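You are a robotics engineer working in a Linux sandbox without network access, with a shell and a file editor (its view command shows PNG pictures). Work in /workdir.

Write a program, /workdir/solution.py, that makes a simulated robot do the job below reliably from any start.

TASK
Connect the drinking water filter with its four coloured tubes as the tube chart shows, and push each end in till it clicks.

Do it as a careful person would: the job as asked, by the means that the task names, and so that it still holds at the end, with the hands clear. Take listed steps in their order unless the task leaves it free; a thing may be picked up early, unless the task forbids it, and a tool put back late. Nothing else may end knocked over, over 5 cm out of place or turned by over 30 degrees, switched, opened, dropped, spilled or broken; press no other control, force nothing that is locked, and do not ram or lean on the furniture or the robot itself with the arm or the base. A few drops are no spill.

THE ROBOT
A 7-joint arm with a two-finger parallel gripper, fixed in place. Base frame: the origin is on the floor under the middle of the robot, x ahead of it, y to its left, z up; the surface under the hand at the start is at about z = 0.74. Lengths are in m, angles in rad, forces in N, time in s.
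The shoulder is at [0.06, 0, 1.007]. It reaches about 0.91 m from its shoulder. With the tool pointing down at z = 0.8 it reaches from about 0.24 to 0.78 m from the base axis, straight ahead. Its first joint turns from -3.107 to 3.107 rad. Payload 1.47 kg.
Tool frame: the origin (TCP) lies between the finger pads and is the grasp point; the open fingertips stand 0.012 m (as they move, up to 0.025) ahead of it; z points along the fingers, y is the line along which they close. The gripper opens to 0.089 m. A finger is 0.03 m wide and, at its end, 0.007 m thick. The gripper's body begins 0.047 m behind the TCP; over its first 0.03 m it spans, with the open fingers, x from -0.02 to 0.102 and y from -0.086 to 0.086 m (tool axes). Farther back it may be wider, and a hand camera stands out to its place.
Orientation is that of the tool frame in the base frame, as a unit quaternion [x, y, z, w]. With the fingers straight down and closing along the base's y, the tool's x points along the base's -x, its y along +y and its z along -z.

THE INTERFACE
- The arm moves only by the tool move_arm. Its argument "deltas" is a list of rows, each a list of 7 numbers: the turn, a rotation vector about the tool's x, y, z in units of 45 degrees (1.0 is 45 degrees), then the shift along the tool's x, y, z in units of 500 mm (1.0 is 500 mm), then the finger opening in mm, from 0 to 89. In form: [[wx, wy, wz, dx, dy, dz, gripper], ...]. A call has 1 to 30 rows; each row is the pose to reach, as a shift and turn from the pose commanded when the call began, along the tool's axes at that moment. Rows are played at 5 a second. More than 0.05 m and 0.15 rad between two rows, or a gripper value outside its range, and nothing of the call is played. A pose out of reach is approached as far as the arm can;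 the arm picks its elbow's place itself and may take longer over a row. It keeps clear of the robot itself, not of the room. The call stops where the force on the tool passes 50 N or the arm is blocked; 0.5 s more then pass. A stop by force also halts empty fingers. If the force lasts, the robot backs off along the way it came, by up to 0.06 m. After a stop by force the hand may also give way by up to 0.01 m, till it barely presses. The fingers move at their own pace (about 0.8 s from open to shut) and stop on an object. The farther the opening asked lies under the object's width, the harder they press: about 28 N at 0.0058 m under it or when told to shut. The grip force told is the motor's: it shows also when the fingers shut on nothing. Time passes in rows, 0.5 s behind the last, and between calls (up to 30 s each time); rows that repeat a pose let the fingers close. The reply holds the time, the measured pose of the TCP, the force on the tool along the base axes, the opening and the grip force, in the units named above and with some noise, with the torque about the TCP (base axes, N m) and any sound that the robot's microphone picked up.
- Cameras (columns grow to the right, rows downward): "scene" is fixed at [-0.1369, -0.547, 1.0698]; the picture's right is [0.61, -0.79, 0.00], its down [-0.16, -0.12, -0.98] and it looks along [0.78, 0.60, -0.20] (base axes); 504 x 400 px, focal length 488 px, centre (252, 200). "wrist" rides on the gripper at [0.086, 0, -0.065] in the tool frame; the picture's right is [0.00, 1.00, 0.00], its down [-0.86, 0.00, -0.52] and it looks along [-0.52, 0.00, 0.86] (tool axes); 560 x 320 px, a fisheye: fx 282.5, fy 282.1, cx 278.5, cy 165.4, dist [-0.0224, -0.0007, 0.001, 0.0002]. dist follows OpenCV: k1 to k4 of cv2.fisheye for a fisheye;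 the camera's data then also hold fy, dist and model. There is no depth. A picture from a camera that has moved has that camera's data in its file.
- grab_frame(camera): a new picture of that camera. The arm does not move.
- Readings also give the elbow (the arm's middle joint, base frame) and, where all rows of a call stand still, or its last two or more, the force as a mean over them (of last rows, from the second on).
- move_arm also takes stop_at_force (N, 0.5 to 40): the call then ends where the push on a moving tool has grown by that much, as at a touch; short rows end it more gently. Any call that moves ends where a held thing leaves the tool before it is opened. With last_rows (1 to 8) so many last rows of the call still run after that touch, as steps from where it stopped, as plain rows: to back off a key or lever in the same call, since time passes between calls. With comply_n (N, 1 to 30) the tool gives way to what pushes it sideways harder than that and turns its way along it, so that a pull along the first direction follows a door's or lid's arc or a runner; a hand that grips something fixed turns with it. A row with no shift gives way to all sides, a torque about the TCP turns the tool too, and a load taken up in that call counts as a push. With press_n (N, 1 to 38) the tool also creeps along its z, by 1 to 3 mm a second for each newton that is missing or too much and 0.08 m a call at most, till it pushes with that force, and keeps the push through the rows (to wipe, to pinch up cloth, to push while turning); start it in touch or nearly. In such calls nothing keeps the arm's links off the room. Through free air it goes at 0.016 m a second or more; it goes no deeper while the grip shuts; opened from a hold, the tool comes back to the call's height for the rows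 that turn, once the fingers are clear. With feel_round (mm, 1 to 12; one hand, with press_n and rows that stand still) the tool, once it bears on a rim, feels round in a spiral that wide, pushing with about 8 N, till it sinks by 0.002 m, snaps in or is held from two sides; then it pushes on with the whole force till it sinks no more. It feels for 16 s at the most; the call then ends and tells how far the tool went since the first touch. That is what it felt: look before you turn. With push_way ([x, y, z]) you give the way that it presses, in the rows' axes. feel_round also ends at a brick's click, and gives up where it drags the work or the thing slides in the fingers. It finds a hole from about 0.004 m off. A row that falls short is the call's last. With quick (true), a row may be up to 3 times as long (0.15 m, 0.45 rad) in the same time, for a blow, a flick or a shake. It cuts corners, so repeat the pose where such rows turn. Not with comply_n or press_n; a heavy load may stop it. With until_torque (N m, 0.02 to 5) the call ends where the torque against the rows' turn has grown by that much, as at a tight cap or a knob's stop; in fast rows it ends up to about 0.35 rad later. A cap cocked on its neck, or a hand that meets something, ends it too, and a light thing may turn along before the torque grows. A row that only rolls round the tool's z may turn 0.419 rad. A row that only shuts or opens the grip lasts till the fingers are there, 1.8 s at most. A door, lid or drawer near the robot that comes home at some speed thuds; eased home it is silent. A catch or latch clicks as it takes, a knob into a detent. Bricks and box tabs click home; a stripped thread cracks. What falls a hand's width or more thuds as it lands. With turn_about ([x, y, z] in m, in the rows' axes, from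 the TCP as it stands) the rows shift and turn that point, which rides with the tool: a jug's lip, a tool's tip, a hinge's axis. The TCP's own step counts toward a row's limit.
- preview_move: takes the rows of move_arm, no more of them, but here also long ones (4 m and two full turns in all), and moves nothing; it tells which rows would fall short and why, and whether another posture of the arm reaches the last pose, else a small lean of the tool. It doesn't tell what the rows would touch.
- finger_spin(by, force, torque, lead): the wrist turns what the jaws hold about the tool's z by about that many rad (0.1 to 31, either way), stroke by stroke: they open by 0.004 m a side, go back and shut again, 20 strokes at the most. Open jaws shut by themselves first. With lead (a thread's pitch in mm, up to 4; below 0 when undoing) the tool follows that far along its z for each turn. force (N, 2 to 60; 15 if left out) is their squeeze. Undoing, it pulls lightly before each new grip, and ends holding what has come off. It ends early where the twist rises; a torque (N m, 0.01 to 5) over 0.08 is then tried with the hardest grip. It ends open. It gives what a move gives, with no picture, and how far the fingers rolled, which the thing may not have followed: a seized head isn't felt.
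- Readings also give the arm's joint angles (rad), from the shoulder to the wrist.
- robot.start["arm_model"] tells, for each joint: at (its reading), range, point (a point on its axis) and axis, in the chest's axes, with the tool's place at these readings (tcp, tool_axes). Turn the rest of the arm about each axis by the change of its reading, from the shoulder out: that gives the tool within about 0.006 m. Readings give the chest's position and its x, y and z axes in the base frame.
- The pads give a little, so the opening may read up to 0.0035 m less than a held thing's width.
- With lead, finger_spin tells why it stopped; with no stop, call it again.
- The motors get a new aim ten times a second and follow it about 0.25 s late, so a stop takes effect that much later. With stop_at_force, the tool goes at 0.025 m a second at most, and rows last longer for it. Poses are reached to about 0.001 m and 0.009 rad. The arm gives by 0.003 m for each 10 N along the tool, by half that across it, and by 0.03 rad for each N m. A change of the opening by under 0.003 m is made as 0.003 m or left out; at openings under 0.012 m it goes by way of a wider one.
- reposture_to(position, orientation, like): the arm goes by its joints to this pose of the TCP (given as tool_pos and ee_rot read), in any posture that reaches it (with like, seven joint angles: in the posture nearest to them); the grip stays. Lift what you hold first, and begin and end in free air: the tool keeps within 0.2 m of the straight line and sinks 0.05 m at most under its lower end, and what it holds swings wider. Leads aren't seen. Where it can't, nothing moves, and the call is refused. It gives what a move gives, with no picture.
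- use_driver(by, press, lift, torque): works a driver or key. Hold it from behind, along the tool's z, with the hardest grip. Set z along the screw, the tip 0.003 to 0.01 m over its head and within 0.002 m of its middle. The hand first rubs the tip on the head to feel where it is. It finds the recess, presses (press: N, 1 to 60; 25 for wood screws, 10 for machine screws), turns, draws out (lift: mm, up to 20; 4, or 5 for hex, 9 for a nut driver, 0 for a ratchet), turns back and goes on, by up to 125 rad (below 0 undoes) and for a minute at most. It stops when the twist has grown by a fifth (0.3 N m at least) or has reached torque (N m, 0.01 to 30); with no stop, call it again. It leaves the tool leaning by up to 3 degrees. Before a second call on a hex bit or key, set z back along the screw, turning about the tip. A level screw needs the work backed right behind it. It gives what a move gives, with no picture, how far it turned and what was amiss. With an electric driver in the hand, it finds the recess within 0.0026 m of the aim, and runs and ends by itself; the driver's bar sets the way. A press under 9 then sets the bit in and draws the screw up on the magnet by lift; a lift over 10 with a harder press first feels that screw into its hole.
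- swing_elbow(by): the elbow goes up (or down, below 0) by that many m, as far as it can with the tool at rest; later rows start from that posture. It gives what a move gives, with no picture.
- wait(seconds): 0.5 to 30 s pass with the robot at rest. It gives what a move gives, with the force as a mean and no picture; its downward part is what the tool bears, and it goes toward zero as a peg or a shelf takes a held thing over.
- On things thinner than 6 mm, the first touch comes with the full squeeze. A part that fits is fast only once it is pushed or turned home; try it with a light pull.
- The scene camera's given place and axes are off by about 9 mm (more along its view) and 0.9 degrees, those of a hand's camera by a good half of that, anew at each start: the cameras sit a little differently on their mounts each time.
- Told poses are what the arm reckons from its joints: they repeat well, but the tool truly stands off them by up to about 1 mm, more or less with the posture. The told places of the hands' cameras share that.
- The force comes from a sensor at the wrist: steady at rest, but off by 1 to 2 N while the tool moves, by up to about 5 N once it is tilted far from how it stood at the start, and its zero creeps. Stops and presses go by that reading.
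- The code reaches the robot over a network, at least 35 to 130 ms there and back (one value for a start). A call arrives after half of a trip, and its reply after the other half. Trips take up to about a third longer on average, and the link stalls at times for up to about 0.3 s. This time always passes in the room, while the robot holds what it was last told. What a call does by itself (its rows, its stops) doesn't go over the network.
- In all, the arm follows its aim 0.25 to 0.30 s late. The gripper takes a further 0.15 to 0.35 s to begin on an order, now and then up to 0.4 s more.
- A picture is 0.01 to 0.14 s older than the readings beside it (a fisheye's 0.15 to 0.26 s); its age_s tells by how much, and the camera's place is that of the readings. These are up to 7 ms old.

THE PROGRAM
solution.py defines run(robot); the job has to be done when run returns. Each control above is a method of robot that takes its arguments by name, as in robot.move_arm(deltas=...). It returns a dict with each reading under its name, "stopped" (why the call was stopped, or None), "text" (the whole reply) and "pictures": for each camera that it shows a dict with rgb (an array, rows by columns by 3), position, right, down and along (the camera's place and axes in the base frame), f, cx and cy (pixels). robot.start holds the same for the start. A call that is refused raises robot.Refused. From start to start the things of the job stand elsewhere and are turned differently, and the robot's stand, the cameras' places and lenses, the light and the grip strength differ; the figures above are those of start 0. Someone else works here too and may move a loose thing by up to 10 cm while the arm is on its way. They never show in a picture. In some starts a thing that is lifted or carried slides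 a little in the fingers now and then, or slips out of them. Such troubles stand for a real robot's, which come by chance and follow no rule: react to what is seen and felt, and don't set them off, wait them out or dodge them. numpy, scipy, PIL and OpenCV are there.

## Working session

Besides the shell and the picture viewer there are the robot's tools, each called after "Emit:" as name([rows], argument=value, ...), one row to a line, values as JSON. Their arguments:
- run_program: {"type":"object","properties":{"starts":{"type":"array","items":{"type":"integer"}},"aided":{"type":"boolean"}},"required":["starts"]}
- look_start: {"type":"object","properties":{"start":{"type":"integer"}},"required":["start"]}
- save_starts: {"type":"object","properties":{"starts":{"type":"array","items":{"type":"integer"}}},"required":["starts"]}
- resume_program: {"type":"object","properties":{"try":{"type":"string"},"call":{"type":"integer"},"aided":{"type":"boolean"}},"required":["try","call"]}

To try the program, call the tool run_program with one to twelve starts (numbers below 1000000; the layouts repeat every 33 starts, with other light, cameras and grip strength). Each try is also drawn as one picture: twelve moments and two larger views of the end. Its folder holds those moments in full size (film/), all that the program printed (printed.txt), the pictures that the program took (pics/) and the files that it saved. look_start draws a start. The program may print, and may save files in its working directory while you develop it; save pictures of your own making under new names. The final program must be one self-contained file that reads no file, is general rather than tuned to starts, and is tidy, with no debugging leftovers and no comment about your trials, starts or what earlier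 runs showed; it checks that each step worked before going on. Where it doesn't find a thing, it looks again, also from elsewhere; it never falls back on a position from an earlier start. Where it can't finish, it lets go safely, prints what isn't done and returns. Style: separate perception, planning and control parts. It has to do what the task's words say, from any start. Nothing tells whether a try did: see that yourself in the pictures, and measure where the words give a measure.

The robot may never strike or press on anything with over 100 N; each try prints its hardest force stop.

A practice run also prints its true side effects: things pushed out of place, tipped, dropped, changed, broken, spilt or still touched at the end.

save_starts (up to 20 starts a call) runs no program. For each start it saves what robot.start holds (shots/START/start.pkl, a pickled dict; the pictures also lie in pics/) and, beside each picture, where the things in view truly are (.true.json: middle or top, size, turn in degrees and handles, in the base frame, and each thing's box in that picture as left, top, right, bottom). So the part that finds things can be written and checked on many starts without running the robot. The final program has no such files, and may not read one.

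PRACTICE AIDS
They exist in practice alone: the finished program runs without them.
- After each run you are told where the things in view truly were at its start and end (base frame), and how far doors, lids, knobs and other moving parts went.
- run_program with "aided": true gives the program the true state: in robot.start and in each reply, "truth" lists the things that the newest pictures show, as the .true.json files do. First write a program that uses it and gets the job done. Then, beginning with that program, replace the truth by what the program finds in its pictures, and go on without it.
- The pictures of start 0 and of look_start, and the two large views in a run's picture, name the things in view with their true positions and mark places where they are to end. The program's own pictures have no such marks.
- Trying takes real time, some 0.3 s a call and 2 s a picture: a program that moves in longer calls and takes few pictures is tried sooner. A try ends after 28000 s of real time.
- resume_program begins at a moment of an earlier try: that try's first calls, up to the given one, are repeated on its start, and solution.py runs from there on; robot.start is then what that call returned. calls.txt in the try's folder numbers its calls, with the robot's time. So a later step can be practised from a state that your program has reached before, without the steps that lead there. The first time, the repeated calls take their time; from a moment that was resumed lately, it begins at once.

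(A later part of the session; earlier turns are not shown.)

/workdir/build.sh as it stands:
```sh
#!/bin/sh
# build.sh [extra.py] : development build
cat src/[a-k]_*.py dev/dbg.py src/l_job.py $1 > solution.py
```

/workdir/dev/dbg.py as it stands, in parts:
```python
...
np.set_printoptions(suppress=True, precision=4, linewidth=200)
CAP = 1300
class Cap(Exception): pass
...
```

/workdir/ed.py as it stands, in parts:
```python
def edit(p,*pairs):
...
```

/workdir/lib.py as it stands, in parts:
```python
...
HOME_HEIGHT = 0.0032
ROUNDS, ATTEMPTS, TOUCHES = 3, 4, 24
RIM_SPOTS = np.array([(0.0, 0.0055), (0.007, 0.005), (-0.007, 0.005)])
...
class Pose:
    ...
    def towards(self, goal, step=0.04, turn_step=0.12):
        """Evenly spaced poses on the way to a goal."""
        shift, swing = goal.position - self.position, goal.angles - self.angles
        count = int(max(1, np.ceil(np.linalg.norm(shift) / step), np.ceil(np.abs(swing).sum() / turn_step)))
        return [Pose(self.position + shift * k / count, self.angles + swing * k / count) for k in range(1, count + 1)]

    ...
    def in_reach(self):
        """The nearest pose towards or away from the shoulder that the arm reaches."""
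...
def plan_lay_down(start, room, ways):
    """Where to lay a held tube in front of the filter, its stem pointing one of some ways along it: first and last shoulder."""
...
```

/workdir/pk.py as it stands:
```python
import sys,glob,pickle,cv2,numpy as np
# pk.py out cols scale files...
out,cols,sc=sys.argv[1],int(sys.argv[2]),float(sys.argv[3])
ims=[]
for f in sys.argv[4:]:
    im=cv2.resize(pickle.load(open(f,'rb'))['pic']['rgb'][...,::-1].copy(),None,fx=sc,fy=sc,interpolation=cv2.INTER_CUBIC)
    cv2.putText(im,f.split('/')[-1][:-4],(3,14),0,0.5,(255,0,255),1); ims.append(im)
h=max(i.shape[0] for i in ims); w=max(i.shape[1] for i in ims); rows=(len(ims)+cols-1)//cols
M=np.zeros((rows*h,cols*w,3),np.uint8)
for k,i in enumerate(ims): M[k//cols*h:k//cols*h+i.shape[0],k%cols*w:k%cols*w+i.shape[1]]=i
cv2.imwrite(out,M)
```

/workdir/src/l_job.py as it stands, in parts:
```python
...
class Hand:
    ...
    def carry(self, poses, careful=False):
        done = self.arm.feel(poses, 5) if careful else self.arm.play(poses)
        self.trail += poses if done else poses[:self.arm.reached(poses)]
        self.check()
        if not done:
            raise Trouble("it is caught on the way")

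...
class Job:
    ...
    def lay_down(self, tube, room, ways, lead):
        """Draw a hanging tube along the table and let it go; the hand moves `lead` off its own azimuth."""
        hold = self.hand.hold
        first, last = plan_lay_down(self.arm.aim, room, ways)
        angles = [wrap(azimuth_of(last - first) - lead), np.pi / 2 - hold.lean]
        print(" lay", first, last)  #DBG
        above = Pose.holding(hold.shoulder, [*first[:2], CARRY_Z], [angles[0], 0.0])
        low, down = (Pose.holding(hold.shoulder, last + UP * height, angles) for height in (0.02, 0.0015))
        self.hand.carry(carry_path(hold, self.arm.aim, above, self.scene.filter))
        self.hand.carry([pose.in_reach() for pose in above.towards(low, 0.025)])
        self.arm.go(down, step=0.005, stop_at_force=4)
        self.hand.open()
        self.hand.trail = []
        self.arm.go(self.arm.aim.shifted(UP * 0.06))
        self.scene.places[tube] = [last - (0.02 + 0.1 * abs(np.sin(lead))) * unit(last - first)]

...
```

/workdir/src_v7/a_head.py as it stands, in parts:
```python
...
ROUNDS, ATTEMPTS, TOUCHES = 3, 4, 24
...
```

```bash
cd /workdir && cat src/i_plan.py
```

```text
Grasp = namedtuple("Grasp", "cost end hold side pose approach")
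Swing = namedtuple("Swing", "cost grasp around azimuth wide", defaults=[0.0])
AZIMUTHS = np.radians(np.arange(-225, 226, 7.5))


def through(start, *goals):
    """Evenly spaced poses, all in reach, from a start through some goals."""
    poses = [pose.in_reach() for a, b in zip((start,) + goals, goals) if a.distance(b) > 1e-6 for pose in a.towards(b)]
    return poses[:-1] + [goals[-1]]


def plan_route(start, goal, room):
    """Poses that lead to a goal. Near tubes the hand only goes along its fingers or up and down, so as not to hook one.

    It stands about upright for wide turns, as the wrist may flip over otherwise.
    """
    most = 0.25 if abs(goal.angles[0] - start.angles[0]) > 0.6 else np.pi
    solid, soft = room.gaps([start, goal])
    solid_margin, soft_margin = np.minimum(solid.min(0) - 0.001, 0.03), np.minimum(soft.min(0) - 0.001, 0.035)
    best_cost, best = np.inf, None
    for height, leave, arrive in itertools.product((0.0, 0.88, 0.96, 1.03, STATION_Z), (0.0, 0.07), (0.0, 0.07)):
        near = start.backed(leave), goal.backed(arrive)
        raised = [pose.shifted(UP * max(height - pose.position[2], 0)).levelled(most) for pose in near]
        path = through(start, near[0], *raised, near[1], goal)
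        if len(path) < best_cost:
            solid, soft = room.gaps(path)
            crossing = room.gaps([raised[0].in_reach()] + through(*raised))[1].min()
            cost = (len(path) + 5000 * max((solid_margin - solid).max(), 0)
                    + 1500 * (max((soft_margin - soft).max(), 0) + max(0.03 - crossing, 0)))
            best_cost, best = min((best_cost, best), (cost, path), key=lambda option: option[0])
    return best


def plan_views(target, start, room, tilt, avoid=()):
    """Two poses that see a target from different ways, `tilt` off the vertical if they can."""
    poses = [viewpoint(target, distance, azimuth, t) for azimuth in AZIMUTHS[::2]
             for t in np.radians([-10, 5, 20, 35, 50, 62]) for distance in (0.19, 0.23, 0.28, 0.33)]
    poses = [pose for pose in poses if pose.strain() < 0.9]
    if len(poses) < 2:
        return []
    offsets = np.array([pose.at(CAMERA_AT) - target for pose in poses])
    sights = unit(offsets)
    lines = target + sights[:, None] * np.linspace(0.02, 0.19, 20)[:, None]
    solid, soft = (gaps.min(1) for gaps in room.gaps(poses))
    cost = (3 * np.clip(1 - room.solid(lines).min(1) / 0.012, 0, 1) + 6 * np.clip(1 - soft / 0.045, 0, 2)
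            + np.where((solid < 0.02) | (soft < 0.015), np.inf, 0) + 2 * (np.arccos(sights[:, 2]) - tilt) ** 2
            + 8 * np.linalg.norm(offsets, axis=1) + 0.5 * np.array([pose.strain() for pose in poses]))
    for sight in avoid:
        cost += 2 * np.clip((sights @ sight - 0.85) / 0.15, 0, 1)
    angles = np.array([pose.angles for pose in poses])
    parallax = np.arccos(np.clip(sights @ sights.T, -1, 1))
    total = (cost + 0.15 * np.abs(angles - start.angles).sum(1))[:, None] + cost + 6 * np.clip(0.75 - parallax, 0, 1)
    total += 0.3 * np.abs(angles[:, None] - angles).sum(-1)
    first, second = np.unravel_index(total.argmin(), total.shape)
    return [poses[first], poses[second]] if np.isfinite(total.min()) else []


def loop_views(target, start, room):
    """Three poses, far off and far apart, that show all of a half-connected tube."""
    poses = [viewpoint(target, distance, azimuth, tilt) for azimuth in AZIMUTHS[::3]
             for distance, tilt in ((0.35, 0.05), (0.35, 0.35), (0.35, 0.65), (0.41, 0.65))]
    poses = [pose for pose, solid, soft in zip(poses, *room.gaps(poses)) if pose.strain() < 0.9 and min(solid.min(), soft.min()) > 0.04]
    triples = np.array(list(itertools.combinations(range(len(poses)), 3)), int).reshape(-1, 3)
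    if not len(triples):
        return []
    a, b, c = unit([pose.at(CAMERA_AT) - target for pose in poses])[triples.T]
    first, _, last = np.array([pose.angles[0] for pose in poses])[triples.T]
    travel = last - first + np.minimum(np.abs(first - start.angles[0]), np.abs(last - start.angles[0]))
    best = triples[np.argmax(np.minimum(np.linalg.norm(np.cross(b - a, c - a), axis=1), 0.55) - 0.03 * travel)]
    poses = [poses[i] for i in best]
    return poses if abs(poses[0].angles[0] - start.angles[0]) < abs(poses[2].angles[0] - start.angles[0]) else poses[::-1]


def side_entry(goal, room):
    """For a goal at which the hand touches a tube: a pose beside it from which the tube is nudged aside, or None."""
    across = heading(azimuth_of(goal.frame[:, 1]))
    entries = [goal.shifted(across * offset) for offset in (0.0, 0.025, -0.025, 0.045, -0.045, 0.065, -0.065)]
    solid, soft = room.gaps(entries)
    halfway = room.gaps([goal.towards(entry, 0.035)[0] for entry in entries])[0]
    usable = (np.minimum(solid, halfway).min(1) > 0.006) & np.isfinite([entry.strain() for entry in entries])
    best = np.argmax(np.where(usable, np.minimum(soft.min(1), 0.008), -np.inf))
    return entries[best] if best and soft[0].min() < 0.002 else None


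def grasps_of(end, room, choices, failed=(), steps=36):
    """All ways to take an end that the hand has room and reach for, the best first; those like a failed pose last."""
    top = unit(np.cross(np.cross(end.axis, UP + [1e-4, 0, 0]), end.axis))
    sides = [turn(end.axis * angle) @ top for angle in np.arange(steps) * 2 * np.pi / steps]
    options = []
    for (hold, cost), side in itertools.product(choices, sides):
        if (hold.axis[2] * end.axis + hold.back[2] * side)[2] > -0.45:
            continue
        pose = hold.on(end, side)
        approach = unit(UP * (1 - abs(end.axis[2])) - pose.frame[:, 2] * abs(end.axis[2]))
        cost += abs(pose.angles[2]) + max(pose.strain(), pose.shifted(approach * APPROACH).strain())
        cost += sum(3 * np.exp(-np.sum((other.frame - pose.frame) ** 2) / 0.3) for other in failed
                    if np.linalg.norm(other.position - pose.position) < 0.03)
        if np.isfinite(cost):
            options.append(Grasp(cost, end, hold, side, pose, approach))
    if not options:
        return []
    poses = [option.pose.shifted(option.approach * d) for option in options for d in (0.0, 0.018, APPROACH)]
    tight = room.tightness(poses).reshape(-1, 3).max(1)
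    return sorted((option._replace(cost=option.cost + t) for option, t in zip(options, tight) if np.isfinite(t)),
                  key=lambda option: option.cost)


def insertion_costs(hold, top, room):
    """For each of AZIMUTHS: how hard it is to push a held end into the port at `top` from there and to leave."""
    poses = [hold.upright(top, azimuth) for azimuth in AZIMUTHS]
    away = [pose.backed(0.06) for pose in poses]
    strain = [max(pose.strain(), other.strain(), pose.shifted(UP * 0.04).strain()) for pose, other in zip(poses, away)]
    return strain + np.maximum(room.tightness(poses, -0.004), room.tightness(away))


def swings(grasp, plug, top, costs):
    """Ways to bring a second end over to a port, round either side of the plug.

    The tube has to lead away from the hand all the way, or it winds round it, and should twist little.
    """
    def winding(angle):
        return np.clip((np.abs(angle - np.pi) - 1.6) / 0.5, 0, None) ** 2

    begin = azimuth_of(grasp.end.middle - plug.middle)
    short_way = wrap(azimuth_of(top - plug.shoulder) - begin)
    hand_turn = AZIMUTHS - grasp.pose.angles[0]
    lead = (begin + np.pi - grasp.pose.angles[0]) % (2 * np.pi)
    for around in (short_way, short_way - np.sign(short_way) * 2 * np.pi):
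        total = (grasp.cost + costs + winding(lead) + winding(lead + around - hand_turn)
                 + 0.1 * (2 * around - hand_turn) ** 2 + 0.15 * np.abs(hand_turn) + 0.2 * abs(around))
        yield Swing(total.min(), grasp, around, AZIMUTHS[total.argmin()])


def plan_second(hanging, plug, top, room, failed=(), rough=False, known=None):
    """The best grasp of a half-connected tube's free end with its swing over to a port, or None."""
    known = {} if known is None else known
    choices, steps, tries = (SECOND_HOLDS[3:6:2], 18, 8) if rough else (SECOND_HOLDS, 36, 40)
    options = []
    for grasp in grasps_of(hanging.end, room.adding(tubes=[hanging.course]), choices, failed, steps):
        key = tuple(grasp.hold.shoulder)
        if key not in known:
            known[key] = insertion_costs(grasp.hold, top, room)
        options += [swing for swing in swings(grasp, plug, top, known[key]) if np.isfinite(swing.cost)]
    folded = not rough and hanging.end.axis[2] > -0.8 and np.linalg.norm(top - plug.shoulder) > 0.2
    best = None
    for swing in sorted(options, key=lambda swing: swing.cost)[:tries]:
        if best and swing.cost >= best.cost:
            break
        for wide, extra in ((0.19, 0.0), (0.16, 0.5), (0.0, 2.5)) if folded else ((0.0, 0.0),):
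            cost = swing.cost + extra + swing_cost(swing._replace(wide=wide), plug, top, room)
            if not best or cost < best.cost:
                best = swing._replace(cost=cost, wide=wide)
    return best


def swing_cost(swing, plug, top, room):
    """How much a swing brushes other tubes; a wide one, which begins low, may also meet the filter or strain the arm."""
    hold, start = swing.grasp.hold, swing.grasp.pose
    path = through(start, *swing_path(hold, start, plug, top, swing))[2:]
    solid, soft = room.gaps(path)
    cost = np.clip(1 - soft.min(1) / 0.008, 0, 3).sum()
    if swing.wide:
        ends = np.array([pose.at([hold.shoulder + hold.axis * along for along in (-0.02, 0.0, STEM_LENGTH)]) for pose in path])
        cost += 1000 * max(0.012 - min(solid.min(), room.solid(ends).min() - 0.005), 0) + min(max(pose.strain() for pose in path), 1)
    return cost


def good_enough(tube, swing, changes):
    """Whether to go for a second end as it hangs. A long tube's own bend may be in the way wherever it hangs."""
    return max(swing.cost - swing.grasp.cost - 5, swing.grasp.cost - (18 if tube.splay else 6)) < 5 * changes


def swing_path(hold, start, plug, top, swing):
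    """Poses that take a second end round its plug and over a port, keeping the tube off the hand.

    A wide swing first draws a folded tube out, as it would coil if its end were raised next to the plug.
    """
    around, azimuth = swing.around, swing.azimuth
    begin = hold.end(start).middle - plug.shoulder
    radius, span = max(np.linalg.norm(begin[:2]), 0.055, swing.wide), np.linalg.norm(top - plug.shoulder)
    arc = np.sign(around) * max(abs(around) - 0.8 * np.arccos(min(radius / span, 1)), 0)
    points = [radius * heading(azimuth_of(begin) + angle) for angle in np.linspace(0, arc, 2 + int(abs(arc) / 0.2))]
    points = np.concatenate([points, np.linspace(points[-1], top - plug.shoulder, 13)[1:]])
    progress = np.cumsum([0, *np.linalg.norm(np.diff(points, axis=0), axis=1)])
    turned = np.unwrap(np.arctan2(points[:, 1], points[:, 0]))
    turned -= turned[0]
    azimuths = start.angles[0] + turned + (azimuth - start.angles[0] - turned[-1]) * progress / progress[-1]
    azimuths = np.clip(azimuths, *sorted((start.angles[0], azimuth)))
    low = hold.end(start).shoulder[2] + 0.03 - top[2] - SWING_HEIGHT
    parts = np.clip(progress / 0.15, 0, 1) if swing.wide else np.ones(len(points))
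    poses = [start.shifted(UP * 0.02)]
    for point, angle, part in zip(plug.shoulder + points[:-1] + UP * SWING_HEIGHT, azimuths, parts):
        beyond = max(np.cos(angle - azimuth_of(point - SHOULDER)), 0)
        tilts = part * np.array([-hold.lean + beyond * (hold.lean + 0.1), 0.0]) + (1 - part) * start.angles[1:]
        poses.append(Pose.holding(hold.shoulder, point + UP * low * (1 - part), [angle, *tilts]).in_reach())
    return poses + [Pose.holding(hold.shoulder, top + UP * SWING_HEIGHT, [azimuth, HOVER_PITCH])]


def expected_hanging(tube, top, azimuth, room, splayed=True):
    """How a tube comes to rest when one end is plugged in and the other hangs towards an azimuth.

    A free end that is set down beyond the board stays at the board's edge.
    """
    for aside in tube.aside + splayed * tube.splay * np.linspace(0, 0.8, 15):
        shoulder = top + aside * heading(azimuth) - UP * tube.drop
        if room.floor(shoulder - 0.01 * heading(azimuth)) == room.filter.table_z:
            break
    shoulder[2] = max(shoulder[2], room.floor(shoulder) + STEM_LENGTH)
    end = End(shoulder, -UP + (6 * (aside - tube.aside) - 0.2) * heading(azimuth))
    return Hanging(end, hanging_tube(tube, End(top, -UP), end))


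def hanging_azimuth(tube, hand_azimuth, side):
    """A free end hangs on the tool's +y or -y side, a little away from the hand."""
    return hand_azimuth - side * np.radians(115 if tube.splay else 103)


def landing_pose(tube, hold, top, azimuth, side):
    """The pose beside a port from which a first end goes over to it, drawing the free end along the table."""
    return hold.upright(top + tube.splay * heading(hanging_azimuth(tube, azimuth, side)) + UP * 0.03, azimuth)


class FirstPlanner:
    """Chooses the port and the hand's azimuth for a tube's first end, so that its second end is easy to fetch."""

    def __init__(self, tube, room):
        self.tube, self.room, self.later = tube, room, {}
        self.ways = np.radians(np.arange(0, 360, 15))
        for port, other in (tube.ports, tube.ports[::-1]):
            plug, known = End(room.filter.port(port), -UP), {}
            costs = np.array([self._rate(plug, way, room.filter.port(other), known) for way in self.ways])
            self.later[port] = 0.5 * costs + 0.25 * (np.roll(costs, 1) + np.roll(costs, -1))

    def _rate(self, plug, way, top, known):
        hanging = expected_hanging(self.tube, plug.shoulder, way, self.room)
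        spread = np.linalg.norm((hanging.end.shoulder - plug.shoulder)[:2]) - self.tube.aside
        lane = hanging.end.middle + np.linspace(-0.6 * spread - 0.08 * self.tube.splay, 0.35 * self.tube.splay, 8)[:, None] * heading(way)
        gap = self.room.solid(np.concatenate([lane + UP * 0.012, lane + UP * 0.04])).min() - SLEEVE_RADIUS
        if gap < 0.004 or self.room.solid(hanging.course[hanging.course[:, 2] > plug.shoulder[2] + 0.06]).min() < 0.002:
            return 30.0
        plan = plan_second(hanging, plug, top, self.room.adding([plug]), rough=True, known=known)
        return 20.0 if plan is None else min(plan.cost, 20.0) + 2 * max(1 - gap / 0.02, 0) + 25 * spread

    def second_cost(self, port, way):
        """How hard the second end is to fetch when the tube hangs this way from a port."""
        return np.interp(way, self.ways, self.later[port], period=2 * np.pi)

    def best(self, hold, side):
        """(cost, port, azimuth) for a held end whose tube hangs to this side."""
        plans = []
        for port in self.tube.ports:
            top = self.room.filter.port(port)
            landings = [landing_pose(self.tube, hold, top, azimuth, side) for azimuth in AZIMUTHS]
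            costs = (np.maximum(insertion_costs(hold, top, self.room), self.room.tightness(landings) + [pose.strain() for pose in landings])
                     + self.second_cost(port, hanging_azimuth(self.tube, AZIMUTHS, side)))
            plans.append((costs.min(), port, AZIMUTHS[costs.argmin()]))
        return min(plans)


def plan_lay_down(start, room, ways):
    """Where to lay a held tube in front of the filter, its stem pointing one of some ways along it: first and last shoulder."""
    plans = []
    for x, y, way in itertools.product((-0.27, -0.245, -0.22), np.arange(-0.2, 0.21, 0.05), ways):
        first, last = room.filter.to_base([[x, y - way * 0.2, LYING_HEIGHT], [x, y, LYING_HEIGHT]])
        gaps = np.minimum(room.soft(np.linspace(first, last, 11)), 0.08)
        strain = max(hold.on(End(last, last - first), UP).strain() for hold in (EASY_HOLD, Hold.centred(1.5, 0.011)))
        cost = (-100 * gaps[-4:].min() - 20 * gaps.min() + np.linalg.norm((first - start.position)[:2]) + 2 * abs(y)
                + 10 * x + 4 * min(strain, 5))
        plans.append((cost, first, last))
    return min(plans, key=lambda plan: plan[0])[1:]


def trailing_side(grasp, ends, lying):
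    """Whether the rest of a loose tube lies on the +y (1) or the -y (-1) side of the hand that takes one end."""
    others = [end.middle for end in ends if end is not grasp.end]
    rest = others[0] if others else lying.mean(0) if len(lying) else grasp.end.middle
    return 1 if (rest - grasp.end.middle) @ grasp.pose.frame[:, 1] >= 0 else -1


def plan_first(ends, lying, room, planner, failed):
    """The best grasp for plugging a loose tube in, as (cost, grasp, side the tube will hang on), or None."""
    plans, known = [], {}
    for end in ends:
        for grasp in grasps_of(end, room.adding([other for other in ends if other is not end]), FIRST_HOLDS, failed)[:40]:
            side = trailing_side(grasp, ends, lying)
            key = (side, *grasp.hold.shoulder)
            if key not in known:
                known[key] = planner.best(grasp.hold, side)[0]
            plans.append((grasp.cost + known[key] + 5 * (1 - end.match), grasp, side))
    return min(plans, key=lambda plan: plan[0], default=None)


def plan_move(ends, lying, room, planner, failed):
    """The best grasp for just moving a tube, by the end that is better to plug in first, or None."""
    later = {side: min(planner.best(EASY_HOLD, side)[0], 12) for side in (1, -1)}
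    grasps = [grasp for end in ends
              for grasp in grasps_of(end, room.adding([other for other in ends if other is not end]), MOVING_HOLDS, failed)[:1]]
    return min(grasps, default=None,
               key=lambda grasp: grasp.cost + 5 * (1 - grasp.end.match) + 0.4 * later[trailing_side(grasp, ends, lying)])


def plan_piece(points, room, failed):
    """The best grasp of a lying tube between its ends, rather far from its middle, or None."""
    level = np.column_stack([points[:, :2], np.full(len(points), room.filter.table_z + LYING_HEIGHT)])
    grasps = [grasp._replace(cost=grasp.cost + 30 * max(0.06 - np.linalg.norm(piece.middle - level.mean(0)), 0))
              for piece in straight_pieces(level) for grasp in grasps_of(piece, room, PIECE_HOLDS, failed, 1)]
    return min(grasps, key=lambda grasp: grasp.cost, default=None)


def leg_grasps(hanging, plug, room, failed):
    """Grasps for moving a half-connected tube: by its free end, or else by the tube near it."""
    end, course = hanging
    grasps = grasps_of(end, room.adding(tubes=[course]), MOVING_HOLDS + SECOND_HOLDS, failed)[:12]
    free_leg = distances_along(course, end.middle) < distances_along(course, plug.middle)
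    for piece in straight_pieces(course[free_leg & (np.linalg.norm(course - end.middle, axis=1) < 0.11)]):
        rest = course[np.linalg.norm(course - piece.middle, axis=1) > 0.025]
        grasps += [grasp._replace(cost=grasp.cost + 4 + 25 * np.linalg.norm(piece.middle - end.middle))
                   for grasp in grasps_of(piece, room.adding([end], [rest]), LEG_HOLDS, failed, 18)[:6]]
    return grasps


def shift_path(start, plug, angle, shift):
    """Poses that lift what is held over the ports, take it round a plug and set it down `shift` farther."""
    poses = [start.turned(UP * angle * part, plug.shoulder).shifted(shift * [part, part, 0] + UP * 0.085) for part in (0.0, 0.5, 1.0)]
    return through(start, *[pose.in_reach() for pose in poses], poses[-1].shifted(UP * (shift[2] - 0.085)))


def plan_shift(hanging, plug, later, room, failed):
    """How to set a free end on the open table where it is easy to fetch, as (grasp, angle round the plug, shift), or None."""
    end, moves = hanging.end, []
    offset = (end.middle - plug.shoulder) * [1, 1, 0]
    sink = room.filter.table_z + 0.004 - min(end.shoulder[2] + STEM_LENGTH * end.axis[2], end.middle[2] - LYING_HEIGHT)
    for radius, angle in itertools.product((0.11, 0.14, 0.17), np.radians(np.arange(-90, 91, 15))):
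        way = azimuth_of(offset) + angle
        distance = np.linalg.norm(radius * heading(way) - offset)
        if distance > 0.03 and room.floor(plug.shoulder + (radius - 0.04) * heading(way)) == room.filter.table_z:
            moves.append((later(way) + 40 * distance, angle, (radius - np.linalg.norm(offset)) * heading(way) + UP * sink))
    options = [(grasp.cost + cost, grasp, angle, shift)
               for grasp in leg_grasps(hanging, plug, room, failed) for cost, angle, shift in moves]
    best_cost, best = 35.0, None
    for cost, grasp, angle, shift in sorted(options, key=lambda option: option[0])[:400]:
        if cost >= best_cost:
            break
        path = shift_path(grasp.pose, plug, angle, shift)
        solid, soft = room.gaps(path[2:-1])
        cost += max(pose.strain() for pose in path) + 2 * np.clip(1 - soft.min() / 0.008, 0, 3)
        if solid.min() > 0.005 and cost < best_cost:
            best_cost, best = cost, (grasp, angle, shift)
    print(" shift", round(best_cost, 1), best and (round(best[0].cost, 1), (best[0].end.middle - end.middle).round(3), np.degrees(best[0].pose.angles).round(), round(np.degrees(best[1])), best[2].round(3)))  #DBG
    return best


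def plan_swivel(hanging, plug, way, later, room):
    """How to turn a plug in its port for its tube to hang a better way: the hand's azimuths before and after, or None."""
    taking = insertion_costs(EASY_HOLD, plug.shoulder, room.adding([hanging.end], [hanging.course]))
    turning = insertion_costs(EASY_HOLD, plug.shoulder, room)
    plans = [(np.inf, None)]
    for sense in (1, -1):
        for steps in range(1, 17):
            angle = sense * steps * (AZIMUTHS[1] - AZIMUTHS[0])
            passing = plug.shoulder + turn(UP * angle) @ (hanging.end.middle - plug.shoulder)
            if room.solid(np.append(passing[:2], max(passing[2], room.filter.table_z + 0.03))) < 0.004:
                break
            for first in range(max(0, -sense * steps), len(AZIMUTHS) - max(0, sense * steps)):
                cost = taking[first] + turning[first + sense * np.arange(steps + 1)].max() + later(way + angle)
                plans.append((cost + 3 * np.exp(-(angle / 0.45) ** 2) + 0.3 * abs(angle), (AZIMUTHS[first], AZIMUTHS[first] + angle)))
    return min(plans, key=lambda plan: plan[0])[1]


def inspection_views(room, side):
    """Poses that show the plugs at one end of the filter, as close as the tubes allow."""
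    target, views = room.filter.to_base([0.0, side * 0.14, PORT_HEIGHT + 0.01]), []
    for azimuth in room.filter.pose[3] + side * np.radians([145, 115, 80]):
        poses = [viewpoint(target, distance, azimuth, tilt).in_reach() for distance in (0.25, 0.29, 0.33) for tilt in (0.85, 0.7)]
        views += [pose for pose, gaps in zip(poses, room.gaps(poses)[1]) if gaps.min() > 0.025][:1]
    return views


def drag_path(start, course, room):
    """Poses that draw a tube away from the chart, which it could pick up otherwise; none if it lies clear of it."""
    x, y, _ = room.filter.to_local(course).T
    under = x[np.abs(y) < 0.36].max(initial=0.0) - 0.115
    if under < 0:
        return []
    outwards = np.sign(room.filter.to_local(start.position)[1])
    paths = [through(start, start.shifted(UP * height), start.shifted(room.filter.axes @ [-length, outwards * aside * length, height]).in_reach())
             for length in [min(under + 0.06, 0.2)] for height in (0.04, 0.07, 0.1) for aside in (0.4, 0.0)]
    return next((path for path in paths if room.gaps(path[1:])[0].min() > 0.015), paths[-1])


def lift_path(hold, start, over, pitch):
    """Poses that raise a held end over a point, level the hand and bring it to a pitch."""
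    first = start.shifted(UP * 0.025).in_reach()
    last = Pose.holding(hold.shoulder, over, [start.angles[0], pitch]).in_reach().unwound(start.angles[0])
    return through(start, first, last)


def carry_path(hold, start, goal, filter_):
    """Poses that take a hanging tube from one place to another, round the front of the filter."""
    begin, end = (filter_.to_local(hold.end(pose).shoulder) for pose in (start, goal))
    corners = [begin, [end[0], end[1], begin[2]]]
    if begin[1] * end[1] < 0:
        corners[1:1] = [[min(x, -0.16), y, begin[2]] for x, y in ((begin[0], 0.12 * np.sign(begin[1])), (end[0], 0.12 * np.sign(end[1])))]
    corners = filter_.to_base(corners)
    progress = np.cumsum([0, *np.linalg.norm(np.diff(corners, axis=0), axis=1)]) + 1e-6
    poses = [Pose.holding(hold.shoulder, corner, start.angles + (goal.angles - start.angles) * part)
             for corner, part in zip(corners, progress / progress[-1])]
    return through(start, *[pose.unwound(pose.angles[0]) for pose in poses], goal)


def station_over(pose):
    """An easy pose high over another."""
    bearing = pose.bearing()
    place = SHOULDER + heading(bearing) * np.clip(np.linalg.norm((pose.position - SHOULDER)[:2]), 0.36, 0.46)
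    return Pose([place[0], place[1], STATION_Z], [pose.angles[0], 0.0]).unwound(pose.angles[0])


class HoleSearch:
    """Odds for where a port's hole is from the place aimed at. A held end shifts mainly along the hand, not across it."""

    def __init__(self):
        self.offsets = np.mgrid[-0.014:0.0141:0.0005, -0.005:0.0051:0.0005].reshape(2, -1).T
        self.odds = sum(weight * np.exp(-np.sum((self.offsets / spread) ** 2, axis=1) / 2)
                        for weight, spread in ((1.0, (0.0015, 0.0008)), (0.1, (0.006, 0.001)), (0.005, (0.006, 0.003))))
        self.catches = cdist(self.offsets, self.offsets) < 0.0014

    def best(self):
        return self.offsets[np.argmax(self.catches @ self.odds)]

    def missed(self, offset, depth):
        """Take in a touch that went `depth` past the rim: on the rim, in the hole's chamfer, or (infinite) beside the port."""
        distances = np.linalg.norm(self.offsets - offset, axis=1) * 1000
        if depth < 0.0007:
            self.odds *= np.interp(distances, (1.0, 2.8, 9.5, 12.5), (0.1, 1.0, 1.0, 0.02))
        elif np.isfinite(depth):
            self.odds *= np.interp(distances, (0.5, 1.3, 2.5, 3.7, 9.5, 11.0), (0.25, 1.0, 1.0, 0.02, 0.02, 0.2))
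        else:
            self.odds *= np.interp(distances, (8.0, 11.0), (0.01, 1.0))


def straight_push(aim, stem, force, moment, extra):
    """The next aim of a push on a stem: it yields to what would jam the stem, and presses down by `extra` more.

    The loaded arm bends up and outwards, which is made up for in advance.
    """
    out, reach = heading(aim.bearing()), np.linalg.norm((aim.position - SHOULDER)[:2])
    bending = 0.03 * np.cross(stem - aim.position, UP) - 0.0016 * reach * np.cross(UP, out)
    shift = 0.00045 * force * [1, 1, 0] - extra * (0.00026 * out + 0.00135 * reach * UP)
    tilt = 0.04 * np.sign(moment) * np.maximum(np.abs(moment) - 0.03, 0) * [1, 1, 0] - extra * bending
    return aim.turned(tilt, stem).shifted(shift)
```

```bash
cd /workdir && cat mock.py; cat lg.py; cat pn.py; cat ed.py
```

```text
import os,sys,json,pickle,io,contextlib,time,numpy as np
from scipy.spatial.transform import Rotation as Ro
import solution as S, kin
from solution import *
class Refused(Exception): pass
class Bot:
    Refused=Refused
    def __init__(s,n,log):
        s.st=pickle.load(open(f'shots/{n}/start.pkl','rb')); s.q=np.array(s.st['joint angles']); s.t=0; s.w=0.088; s.log=log; s.calls=0; s.pics=0
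        x,R,_,_=kin.fk(s.q); s.cmd=(x,R); s.start=s.reply(''); s.job=None
    def reply(s,text,stopped=None):
        x,R,_,P=kin.fk(s.q)
        return dict(t=s.t,tool_pos=x,ee_rot=Ro.from_matrix(R).as_quat(),contact_force=[0,0,0],ft_torque=[0,0,0],gripper_width=s.w,grip_force=0,stopped=stopped,text=text,elbow=P[3],**{'joint angles':s.q.copy()})
    def step(s,x,R):
        q=s.q
        for i in range(6):
            p,F,J,_=kin.fk(q); e=np.r_[x-p,cv2.Rodrigues(R@F.T)[0].ravel()]
            if np.abs(e).max()<2e-4: break
            W=np.ones(7)
            for k in range(3):
                dq=(W[:,None]*J.T)@np.linalg.solve(J@(W[:,None]*J.T)+1e-5*np.eye(6),e)*(0.5 if i==0 else 1)
                bad=(q+dq<kin.LIM[:,0])|(q+dq>kin.LIM[:,1])
                if not (bad&(W>0)).any(): break
                W[bad]=0
            q=np.clip(q+dq,kin.LIM[:,0],kin.LIM[:,1])
        s.q=q; p,F,J,P=kin.fk(q)
        return np.linalg.norm(x-p)<0.003 and np.linalg.norm(cv2.Rodrigues(R@F.T)[0])<0.04,P
    def move_arm(s,deltas,stop_at_force=None,**o):
        x0,R0=s.cmd; s.calls+=1; s.t+=0.7; px,pR=x0,R0; poses=[]; text=''
        for r in deltas:
            x=x0+R0@np.array(r[3:6])*0.5; R=R0@turn(np.array(r[:3])*np.pi/4)
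            d=np.linalg.norm(x-px); assert d<0.0501 and np.linalg.norm(cv2.Rodrigues(R@pR.T)[0])<0.151,('row too long',d)
            s.t+=max(0.2,d/0.025 if stop_at_force else 0); ok,P=s.step(x,R); px,pR=x,R; poses.append(Pose(x,hand_angles(R)))
            s.log.posture(s.q,P)
            if not ok:
                text='out of reach'; s.log.note('OOR q %s'%s.q.round(1)); px,pR=kin.fk(s.q)[:2]; break
        s.cmd=(px,pR); s.w=(0.006 if 'piece' in where(9) else 0.0167 if s.w>0.02 else s.w) if r[6]==0 else r[6]/1000; s.log.path(poses)
        return s.reply(text)
    def wait(s,seconds): s.t+=seconds; return s.reply('')
    def reposture_to(s,position,orientation,like):
        q0=s.q; s.q=np.array(like); x,R=np.array(position),Ro.from_quat(orientation).as_matrix(); p,F,_,_=kin.fk(s.q)
        for k in np.linspace(0.1,1,10): s.step(p+(x-p)*k,turn(cv2.Rodrigues(R@F.T)[0].ravel()*k)@F)
        s.cmd=(x,R); s.t+=1+np.abs(s.q-q0).max()/0.8; s.calls+=1; s.log.reps+=1
        return s.reply('')
def where(k=2):
    f=sys._getframe(1); n=[]
    while f:
        if f.f_code.co_filename.endswith('solution.py') and f.f_code.co_name not in('play','go','feel','follow','carry','look_from','<listcomp>','run','connect','connect_all','grip'): n.append(f.f_code.co_name)
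        f=f.f_back
    return '/'.join(n[::-1][:k])
class Log:
    def __init__(s): s.notes={}; s.reps=0; s.job=None; s.tube=''
    def note(s,t,key=None,val=0):
        k=(s.tube,where(),key or t[:3])
        if k not in s.notes or val>s.notes[k][0]: s.notes[k]=(val,t)
    def posture(s,q,P):
        m=np.minimum(q-kin.LIM[:,0],kin.LIM[:,1]-q)
        if m.min()<0.02: s.note('limit q%d'%(m.argmin()+1))
        if P[3][2]<1.0: s.note('elbow %.2f'%P[3][2],val=-P[3][2])
    def path(s,poses):
        j=s.job
        if not j or not j.scene: return
        w=where(); own=next((t for t in TUBES if t.colour==s.tube),None)
        room=j.scene.room(without=own if j.arm.opening==0 or 'insert' in w else None); so,sf=room.gaps(poses)
        if so[:,PADS:].min()<0.002 or so.min()<-0.003 and 'take' not in w: s.note('solid %.0f'%(so.min()*1000),val=-so.min())
        if sf.min()<-0.002 and 'first/take' not in w and 'move_tube' not in w and 'first/lift' not in w: s.note('soft %.0f ball %d'%(sf.min()*1000,sf.min(0).argmin()),'soft',val=-sf.min())
def trial(n,seed=0,verbose=False):
    rng=np.random.default_rng(seed*100+n); log=Log(); bot=Bot(n,log); T={}
    for c in('scene','wrist'):
        for t in json.load(open(f'shots/{n}/pics/000_{c}.true.json'))['things']: T[(t['name'],tuple(t['centre']))]=t
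    T=list(T.values()); f=[t for t in T if 'filter' in t['name']]
    if not f: return
    F=Filter([*f[0]['centre'][:2],0.8163,np.radians(f[0]['yaw']+90)])
    ends={t.colour:[End(np.r_[e['centre'][:2],0.7474]+heading(np.radians(e['yaw']-90))*0.0054,heading(np.radians(e['yaw']-90))) for e in T if e['name']==t.colour+' tube end'] for t in TUBES}
    job=Job(bot); log.job=job
    class V: 
        def __init__(s): s.place=job.arm.pose.at(CAMERA_AT)
        def hide(s,*a): pass
    def look(self,p=()): bot.pics+=1; return V()
    Eyes.look=look; S.search_filter=lambda v:F; S.calibrate=lambda v,r:(np.zeros(6),F); S.white_balance=lambda v,f:1
    S.likely_places=lambda v,c,r,a:[np.mean([e.middle for e in ends[c]],0)]
    def note(self,views):
        for t in TUBES:
            if not self.plugs(t): self.lying[t]=np.concatenate([arch(*ends[t.colour],t.length)+rng.normal(size=3)*[.001,.001,0] for _ in range(4)]+[np.linspace(e.shoulder,e.shoulder-0.03*e.axis,8) for e in ends[t.colour]])
    Scene.note=note
    def find(views,c,a):
        t=next(t for t in TUBES if t.colour==c)
        if job.scene.plugs(t):
            p=job.scene.plugs(t)[0]; R=[REAL[c].end]
        else: R=ends[c]
        for e in R: e.match=0.85; e.views=views
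        return R
    REAL={}
    def trace(views,c,top,a):
        t=next(t for t in TUBES if t.colour==c); h=job.scene.hanging[t]
        REAL[c]=expected_hanging(t,top,azimuth_of(h.end.shoulder-top)+rng.normal()*float(os.environ.get('DEV',0.25))*(c not in REAL),job.scene.room(),rng.random()<0.8); C=REAL[c].course
        return np.concatenate([np.linspace(a,b,3) for k in (1,4) for a,b in zip(C[k*24:k*24+23],C[k*24+1:k*24+24])])
    S.trace_tube=trace; S.thinned=lambda c,v,col:c
    S.find_ends=find; S.fit_end=lambda v,e,c,l=None:e; S.overlap=lambda e,p:1; S.patch_of=lambda *a:0; S.colour_near=lambda *a:0; S.plug_height=S.standing_height=lambda *a:0.0; S.refit_filter=lambda v,g,r:(F,5); S.search_filter=lambda v,z=0:F
    S.dbg_end=S.dbg_move=S.dbg_state=lambda *a,**k:0; Job.dbg_held=lambda *a:0; S.fit_held=lambda v,c,e,a:e
    Job.aim_at=lambda self,port,view:F.port(port)
    def find_hole(self,top,az): self.arm.go(self.hold.upright(top+UP*0.02,az)); self.arm.go(self.hold.upright(top,az)); bot.t+=15; self.arm.clicks=1
    Hand.find_hole=find_hole
    def lay(self,tube,room,ways,lead):
        h=self.hand.hold; ORIG['lay'](self,tube,room,ways,lead); e=h.end(self.arm.pose); e=End(np.r_[e.shoulder[:2],0.7474],e.axis*[1,1,0])
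        ends[tube.colour]=[e,End(e.shoulder+np.cross(UP,e.axis)*(0.15 if tube.splay else 0.07)*-ways[0],e.axis)]
    Job.lay_down=lay
    def connect(self,tube): log.tube=tube.colour; print('\n   ',tube.colour[0],end=' '); ORIG['connect'](self,tube)
    Job.connect=connect
    out=io.StringIO(); t0=time.time()
    with contextlib.redirect_stdout(out): job.run(); job.park()
    if verbose=='s':
        import re
        txt=out.getvalue(); L=[]
        parts=re.split(r'\n    ([rygb]) ',txt); L=list(zip(parts[1::2],parts[2::2]))
        o=[]
        for c,seg in L:
            p=re.findall(r'plan ([\d.]+) ([\d.]+)',seg); sc=re.findall(r'second [A-Z ]+ ([\d.]+)',seg); fi=re.findall(r'first ([A-Z ]+) (-?\d+)',seg)
            if p or sc: o.append('%s%s %s %s/%s%s'%(c,'m'*seg.count(' move ')+'R'*seg.count(' rearrange')+'S'*seg.count(' swivel'),''.join(w[0] for w in fi[-1][0].split())+fi[-1][1] if fi else '', '%.0f'%(float(p[-1][0])-float(p[-1][1])) if p else '', '%.0f'%float(sc[-1]) if sc else 'X','!'*seg.count('tube:')))
        soft={}
        for k,(v,t) in log.notes.items():
            if k[2]=="soft": soft[k[0][0]]=max(soft.get(k[0][0],0),round(v*1000))
        print('%2d %.2f %5.2f t%4.0f d%d'%(n,*F.pose[:2],bot.t,len(job.scene.plugged)),' | '.join(o),soft,[t[:9] for k,(v,t) in log.notes.items() if k[2]!='soft'],flush=True); return
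    print('==',n,'F',F.pose[:2],'t %.0f calls %d pics %d reps %d done %d cpu %.0f'%(bot.t,bot.calls,bot.pics,log.reps,len(job.scene.plugged),time.time()-t0))
    txt=out.getvalue()
    if verbose:
        import re
        txt=re.sub(r' +(areas|PLUGGED|inspect|h|push|reposture)\b.*\n','',txt); print(re.sub(' +',' ',txt.replace('\n   ','@').replace('\n',' |')).replace('@','\n  ').strip('\n'))
    else:
        for l in txt.split('\n'):
            if 'tube:' in l or ' move' in l: print('   ',l.strip())
    for k,(v,t) in log.notes.items(): print('    !',k[0],k[1],t)
ORIG=dict(lay=Job.lay_down,connect=Job.connect)
if __name__=='__main__':
    import os
    if os.environ.get('ORDER'): S.TUBES=TUBES=tuple(next(t for t in TUBES if t.colour[0]==c) for c in os.environ['ORDER'])
    if os.environ.get('SWAY'): S.ARCH_SWAY=float(os.environ['SWAY'])
    for n in sys.argv[2:]: trial(int(n),verbose={'v':True,'q':False,'s':'s'}[sys.argv[1]])
import sys,re
# lg.py run [t0 t1 [n]] : without times only the notes; with times everything, compactly (n: notes only)
f=sys.argv[1]; import glob; f=sorted(glob.glob(f'runs/{f}/log.txt') or glob.glob(f'runs/{f}*/log.txt'))[0]
t0,t1=(float(sys.argv[2]),float(sys.argv[3])) if len(sys.argv)>2 else (0,1e9)
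notes=len(sys.argv)!=4
t=0; n=0; pic=0
for l in open(f):
    l=re.sub(r'np.float64|array','',re.sub(r' +',' ',l.rstrip())); l=re.sub(r'stops so far: \d+, the hardest at \d+ N','',l).replace('[ ','[').replace(' ]',']')
    l=l.replace('the force on the tool changed by as much as was asked; the commanded pose now lies on the row\'s line, as far along as the tool got','TOUCH').replace('; the commanded pose is now the measured one','').replace('out of reach, approached as far as the arm can: ','OOR ')
    m=re.match(r' t=([\d.]+)',l)
    if m: t=float(m[1])
    if l.startswith(' pic'): pic=int(l.split()[1])
    if not t0<=t<=t1: continue
    if notes:
        if m and not re.search('OOR|limit|block|left|slip|thud|lost|50 N',l) or l.startswith((' h ',' pic',' plug ',' END plug',' STATE','search',' reposture',' push',' held',' END held',' END take',' follow',' stand',' aim',' lay')): continue
        if m: l=re.sub(r' err.* q ',' q ',l)
        l=re.sub(r' az\+90.*err',' e',l); l=re.sub(r' true yaw .* tilt',' tilt',l)
        print(('' if m else '%4.0f p%d'%(t,pic))+l[:170])
    else: print(re.sub(r' T \[.*?\]','',l)[:300])
import sys,glob,subprocess
# pn.py run cols scale n n n...
r=sys.argv[1]
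subprocess.run(['python3','pk.py','viz/a.png',sys.argv[2],sys.argv[3]]+[glob.glob(f'runs/{r}/{int(n):03d}_*.pkl')[0] for n in sys.argv[4:]])
def edit(p,*pairs):
    p='src/'+p+'.py' if '.' not in p else p
    s=open(p).read()
    for a,b in pairs:
        if isinstance(a,tuple):
            i=s.index(a[0]); j=s.index(a[1],i) if a[1] else len(s); s=s[:i]+b+s[j:]
        else:
            assert s.count(a)==1,(p,a,s.count(a)); s=s.replace(a,b)
    open(p,'w').write(s)
```

```bash
cd /workdir && python lg.py 024_start25 0 700 n | cut -c1-150 | head -60; ls runs | tail -8
```

```text
  20 p6cal 24 0.11 0.18 [-0.9 2.7 2.6 -8.2 -9.4 2.8] [0.5941 -0.1037 0.8161 -0.105]
  30 p8 END found2 yellow m0.83 [0.3849 0.1527 0.7464] e [0.3 -0.3 -0.4] tilt 90
  30 p8 END found2 yellow m0.76 [0.3854 0.1086 0.7444] e [0.8 -0.3 -2.2] tilt 90
  30 p8 plan 5.7 1.7 lean 32 [181. 58. -0.] -1
  50 p9 drag 0
  66 p10 areas [0. 0.]
  66 p10 first CARBON IN -53 -1
  92 p11 touch [0. 0.] 5.3
 110 p12 PLUGGED yellow CARBON IN 1 0.0015000000000000005
 122 p15 traced 3 614
 138 p17 END found3 yellow m0.78 [0.6339 0.1124 0.7556] e [-0.6 0.6 -0.] tilt 5
 138 p17 retraced 572
 138 p17 cost ((1.9), (0.6))
 138 p17 second SEDIMENT OUT 1.9 0.6 lean 39 [96. -41. 7.] round -153 to -165
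 190 p19 touch [0. 0.] 0.9
 194 p19 touch [-1. 0.] 0.2
 198 p19 touch [1.5 0.] 3.2
 219 p20 PLUGGED yellow SEDIMENT OUT 1 0.001
 233 p22 END found2 green m0.92 [0.4845 -0.4439 0.7471] e [0.9 1. 0.4] tilt 90
 233 p22 END found2 green m0.81 [0.485 -0.3998 0.7486] e [0.4 1. 1.7] tilt 90
 233 p22 move [((2.1), 105, ([-181., -15., 0.]), ([0.491, -0.4 , 0.77])), None]
 246 p23 drag 5
 280 p25 END found2 green m0.85 [0.4746 -0.1088 0.7491] e [0.6 0.5 1.] tilt 84
 280 p25 move [((2.0), 65, ([-88., 14., 20.]), ([0.463, -0.092, 0.775])), None]
 291 p26 drag 0
 328 p28 END found2 green m0.89 [0.3109 -0.2031 0.7502] e [0.2 0. -0.1] tilt 94
 328 p28 plan 5.9 1.0 lean 39 [45. 51. 0.] 1
 339 p29 drag 0
 354 p30 areas [0. 0.]
 354 p30 first POLISH IN -98 1
 377 p31 touch [0. 0.] 0.4
 380 p31 touch [2. 0.] 0.4
 383 p31 touch [-2. 0.] 0.3
 388 p31 touch [-5. 0.] 4.7
 407 p32 PLUGGED green POLISH IN 1 0.0015000000000000005
 427 p35 traced 3 196
 439 p37 END found4 green m0.81 [0.4693 -0.0147 0.7495] e [0.5 0.2 1.] tilt 84
 439 p37 retraced 173
 439 p37 cost None
 439 p37 rearrange way 81 later 28.0 141 [0.011 0.086 0.006] []
 439 p37 swivel [-135. -105.]
 472 p40 traced 3 683
 485 p42 END found4 green m0.74 [0.4737 -0.033 0.7489] e [0.9 0.2 1.] tilt 90
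 503 p44 END found5 green m0.76 [0.4735 -0.0334 0.7494] e [0.8 -0.1 1.5] tilt 90
 503 p44 retraced 336
 503 p44 cost None
 503 p44 rearrange way 122 later 15.3 182 [-0.009 0.059 0.008] []
 503 p44 swivel [-127.5 -105.]
 544 p47 traced 3 162
 556 p49 END found4 green m0.80 [0.4805 -0.0481 0.7486] e [0.5 0.3 0.7] tilt 90
 556 p49 retraced 135
 556 p49 cost None
 556 p49The green tube: its free end does not hang well enough to be taken.
 577 p53 traced 3 193
 591 p55 END found3 green m0.79 [0.4808 -0.0478 0.7483] e [0.7 0.6 0.5] tilt 90
 591 p55 retraced 161
 591 p55 cost None
 591 p55 rearrange way 127 later 12.1 187 [-0.015 0.066 0.008] []
 591 p55 swivel [-142.5 -127.5]
 624 p58 traced 3 98
024_start24
024_start25
024_start27
024_start28
024_start31
024_start7
025_start20
026_start20
```

```bash
cd /workdir && python - <<'E'
from ed import edit
edit('a_head',("ROUNDS, ATTEMPTS, TOUCHES = 3, 4, 24","ROUNDS, ATTEMPTS, TOUCHES = 3, 6, 24"))
edit('i_plan',("def plan_lay_down(start, room, ways):","def plan_lay_down(tube, start, room, ways):"),
 ("itertools.product((-0.27, -0.245, -0.22), np.arange","itertools.product((-0.295, -0.27, -0.245, -0.22), np.arange"),
 ("+ 10 * x + 4 * min(strain, 5))","+ (10 + 300 * tube.splay) * x + 4 * min(strain, 5))"))
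edit('l_job',("plan_lay_down(self.arm.aim, room, ways)","plan_lay_down(tube, self.arm.aim, room, ways)"),
 ("self.hand.carry([pose.in_reach() for pose in above.towards(low, 0.025)])","self.hand.carry([pose.in_reach() for pose in above.towards(low, 0.025)], careful=True)"))
edit('mock.py',("S.colour_near=lambda *a:0;","S.hanging_side=lambda *a:0; S.joined=lambda p,e:p;"))
E
sh build.sh && (time python mock.py s 0 2 5 7 12 16 20 > m1.txt 2>&1 &) ; time python mock.py s 22 25 26 27 28 29 32; sleep 20; cat m1.txt
```

```text
22 0.61 -0.05 t 702 d8 ym CI-53 4/1 | g PI-98 5/3 | r S158 4/2 | b PO-165 2/1 {} ['limit q7']
26 0.66  0.05 t 855 d8 ym SO105 5/2 | g PI90 2/2! | rm S158 6/5 | bm PO-158 2/1 {} ['OOR q [ 1', 'OOR q [ 2']
29 0.64  0.01 t 742 d8 ym CI172 5/2 | gm PI82 2/2 | r S150 5/4 | b PO-158 2/1 {} ['solid 1']
32 0.55 -0.00 t 813 d8 ym CI-38 3/1 | gm PI90 6/3 | rm S150 2/2 | b PO-158 1/1 {} ['OOR q [-1', 'limit q3']
 0 0.55  0.04 t 816 d8 ym CI-45 3/1 | g PI82 6/3! | rm S165 3/2 | bm PO-150 1/0 {'g': 11} ['limit q7', 'limit q1', 'OOR q [ 3', 'limit q1', 'OOR q [ 3', 'limit q1', 'OOR q [ 3', 'limit q1', 'OOR q [ 3']
 2 0.55  0.05 t 767 d8 ym CI-38 3/1 | g PI90 5/4 | rm S165 3/2 | b T-90 3/0 {} ['OOR q [ 0']
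 7 0.62  0.11 t 765 d8 y CI180 4/2 | g PI-90 7/4 | rmRS S165 7/6 | bm PO-150 1/0 {'g': 4, 'b': 12} []
12 0.67 -0.05 t 697 d8 y CI172 5/1 | g PI90 2/1 | rm S150 5/4 | b PO-165 3/2 {} []
16 0.59 -0.05 t 630 d8 y CI172 5/1 | g PI90 2/2 | r S150 3/2 | b PO-165 2/1 {} ['limit q7', 'limit q7']
real	1m5.039s
user	1m0.838s
sys	0m0.275s
```

```bash
cd /workdir && sed -i 's/^CAP = 1300/CAP = 1800/' dev/dbg.py && sh build.sh && cat m1.txt | tail -3 && rm -rf src_v8 && cp -r src src_v8
```

```text
12 0.67 -0.05 t 697 d8 y CI172 5/1 | g PI90 2/1 | rm S150 5/4 | b PO-165 3/2 {} []
16 0.59 -0.05 t 630 d8 y CI172 5/1 | g PI90 2/2 | r S150 3/2 | b PO-165 2/1 {} ['limit q7', 'limit q7']
20 0.59  0.00 t 720 d8 y CI180 4/1 | g PI75 4/2 | r S165 3/2 | bmm PO-158 1/0 {} []
```

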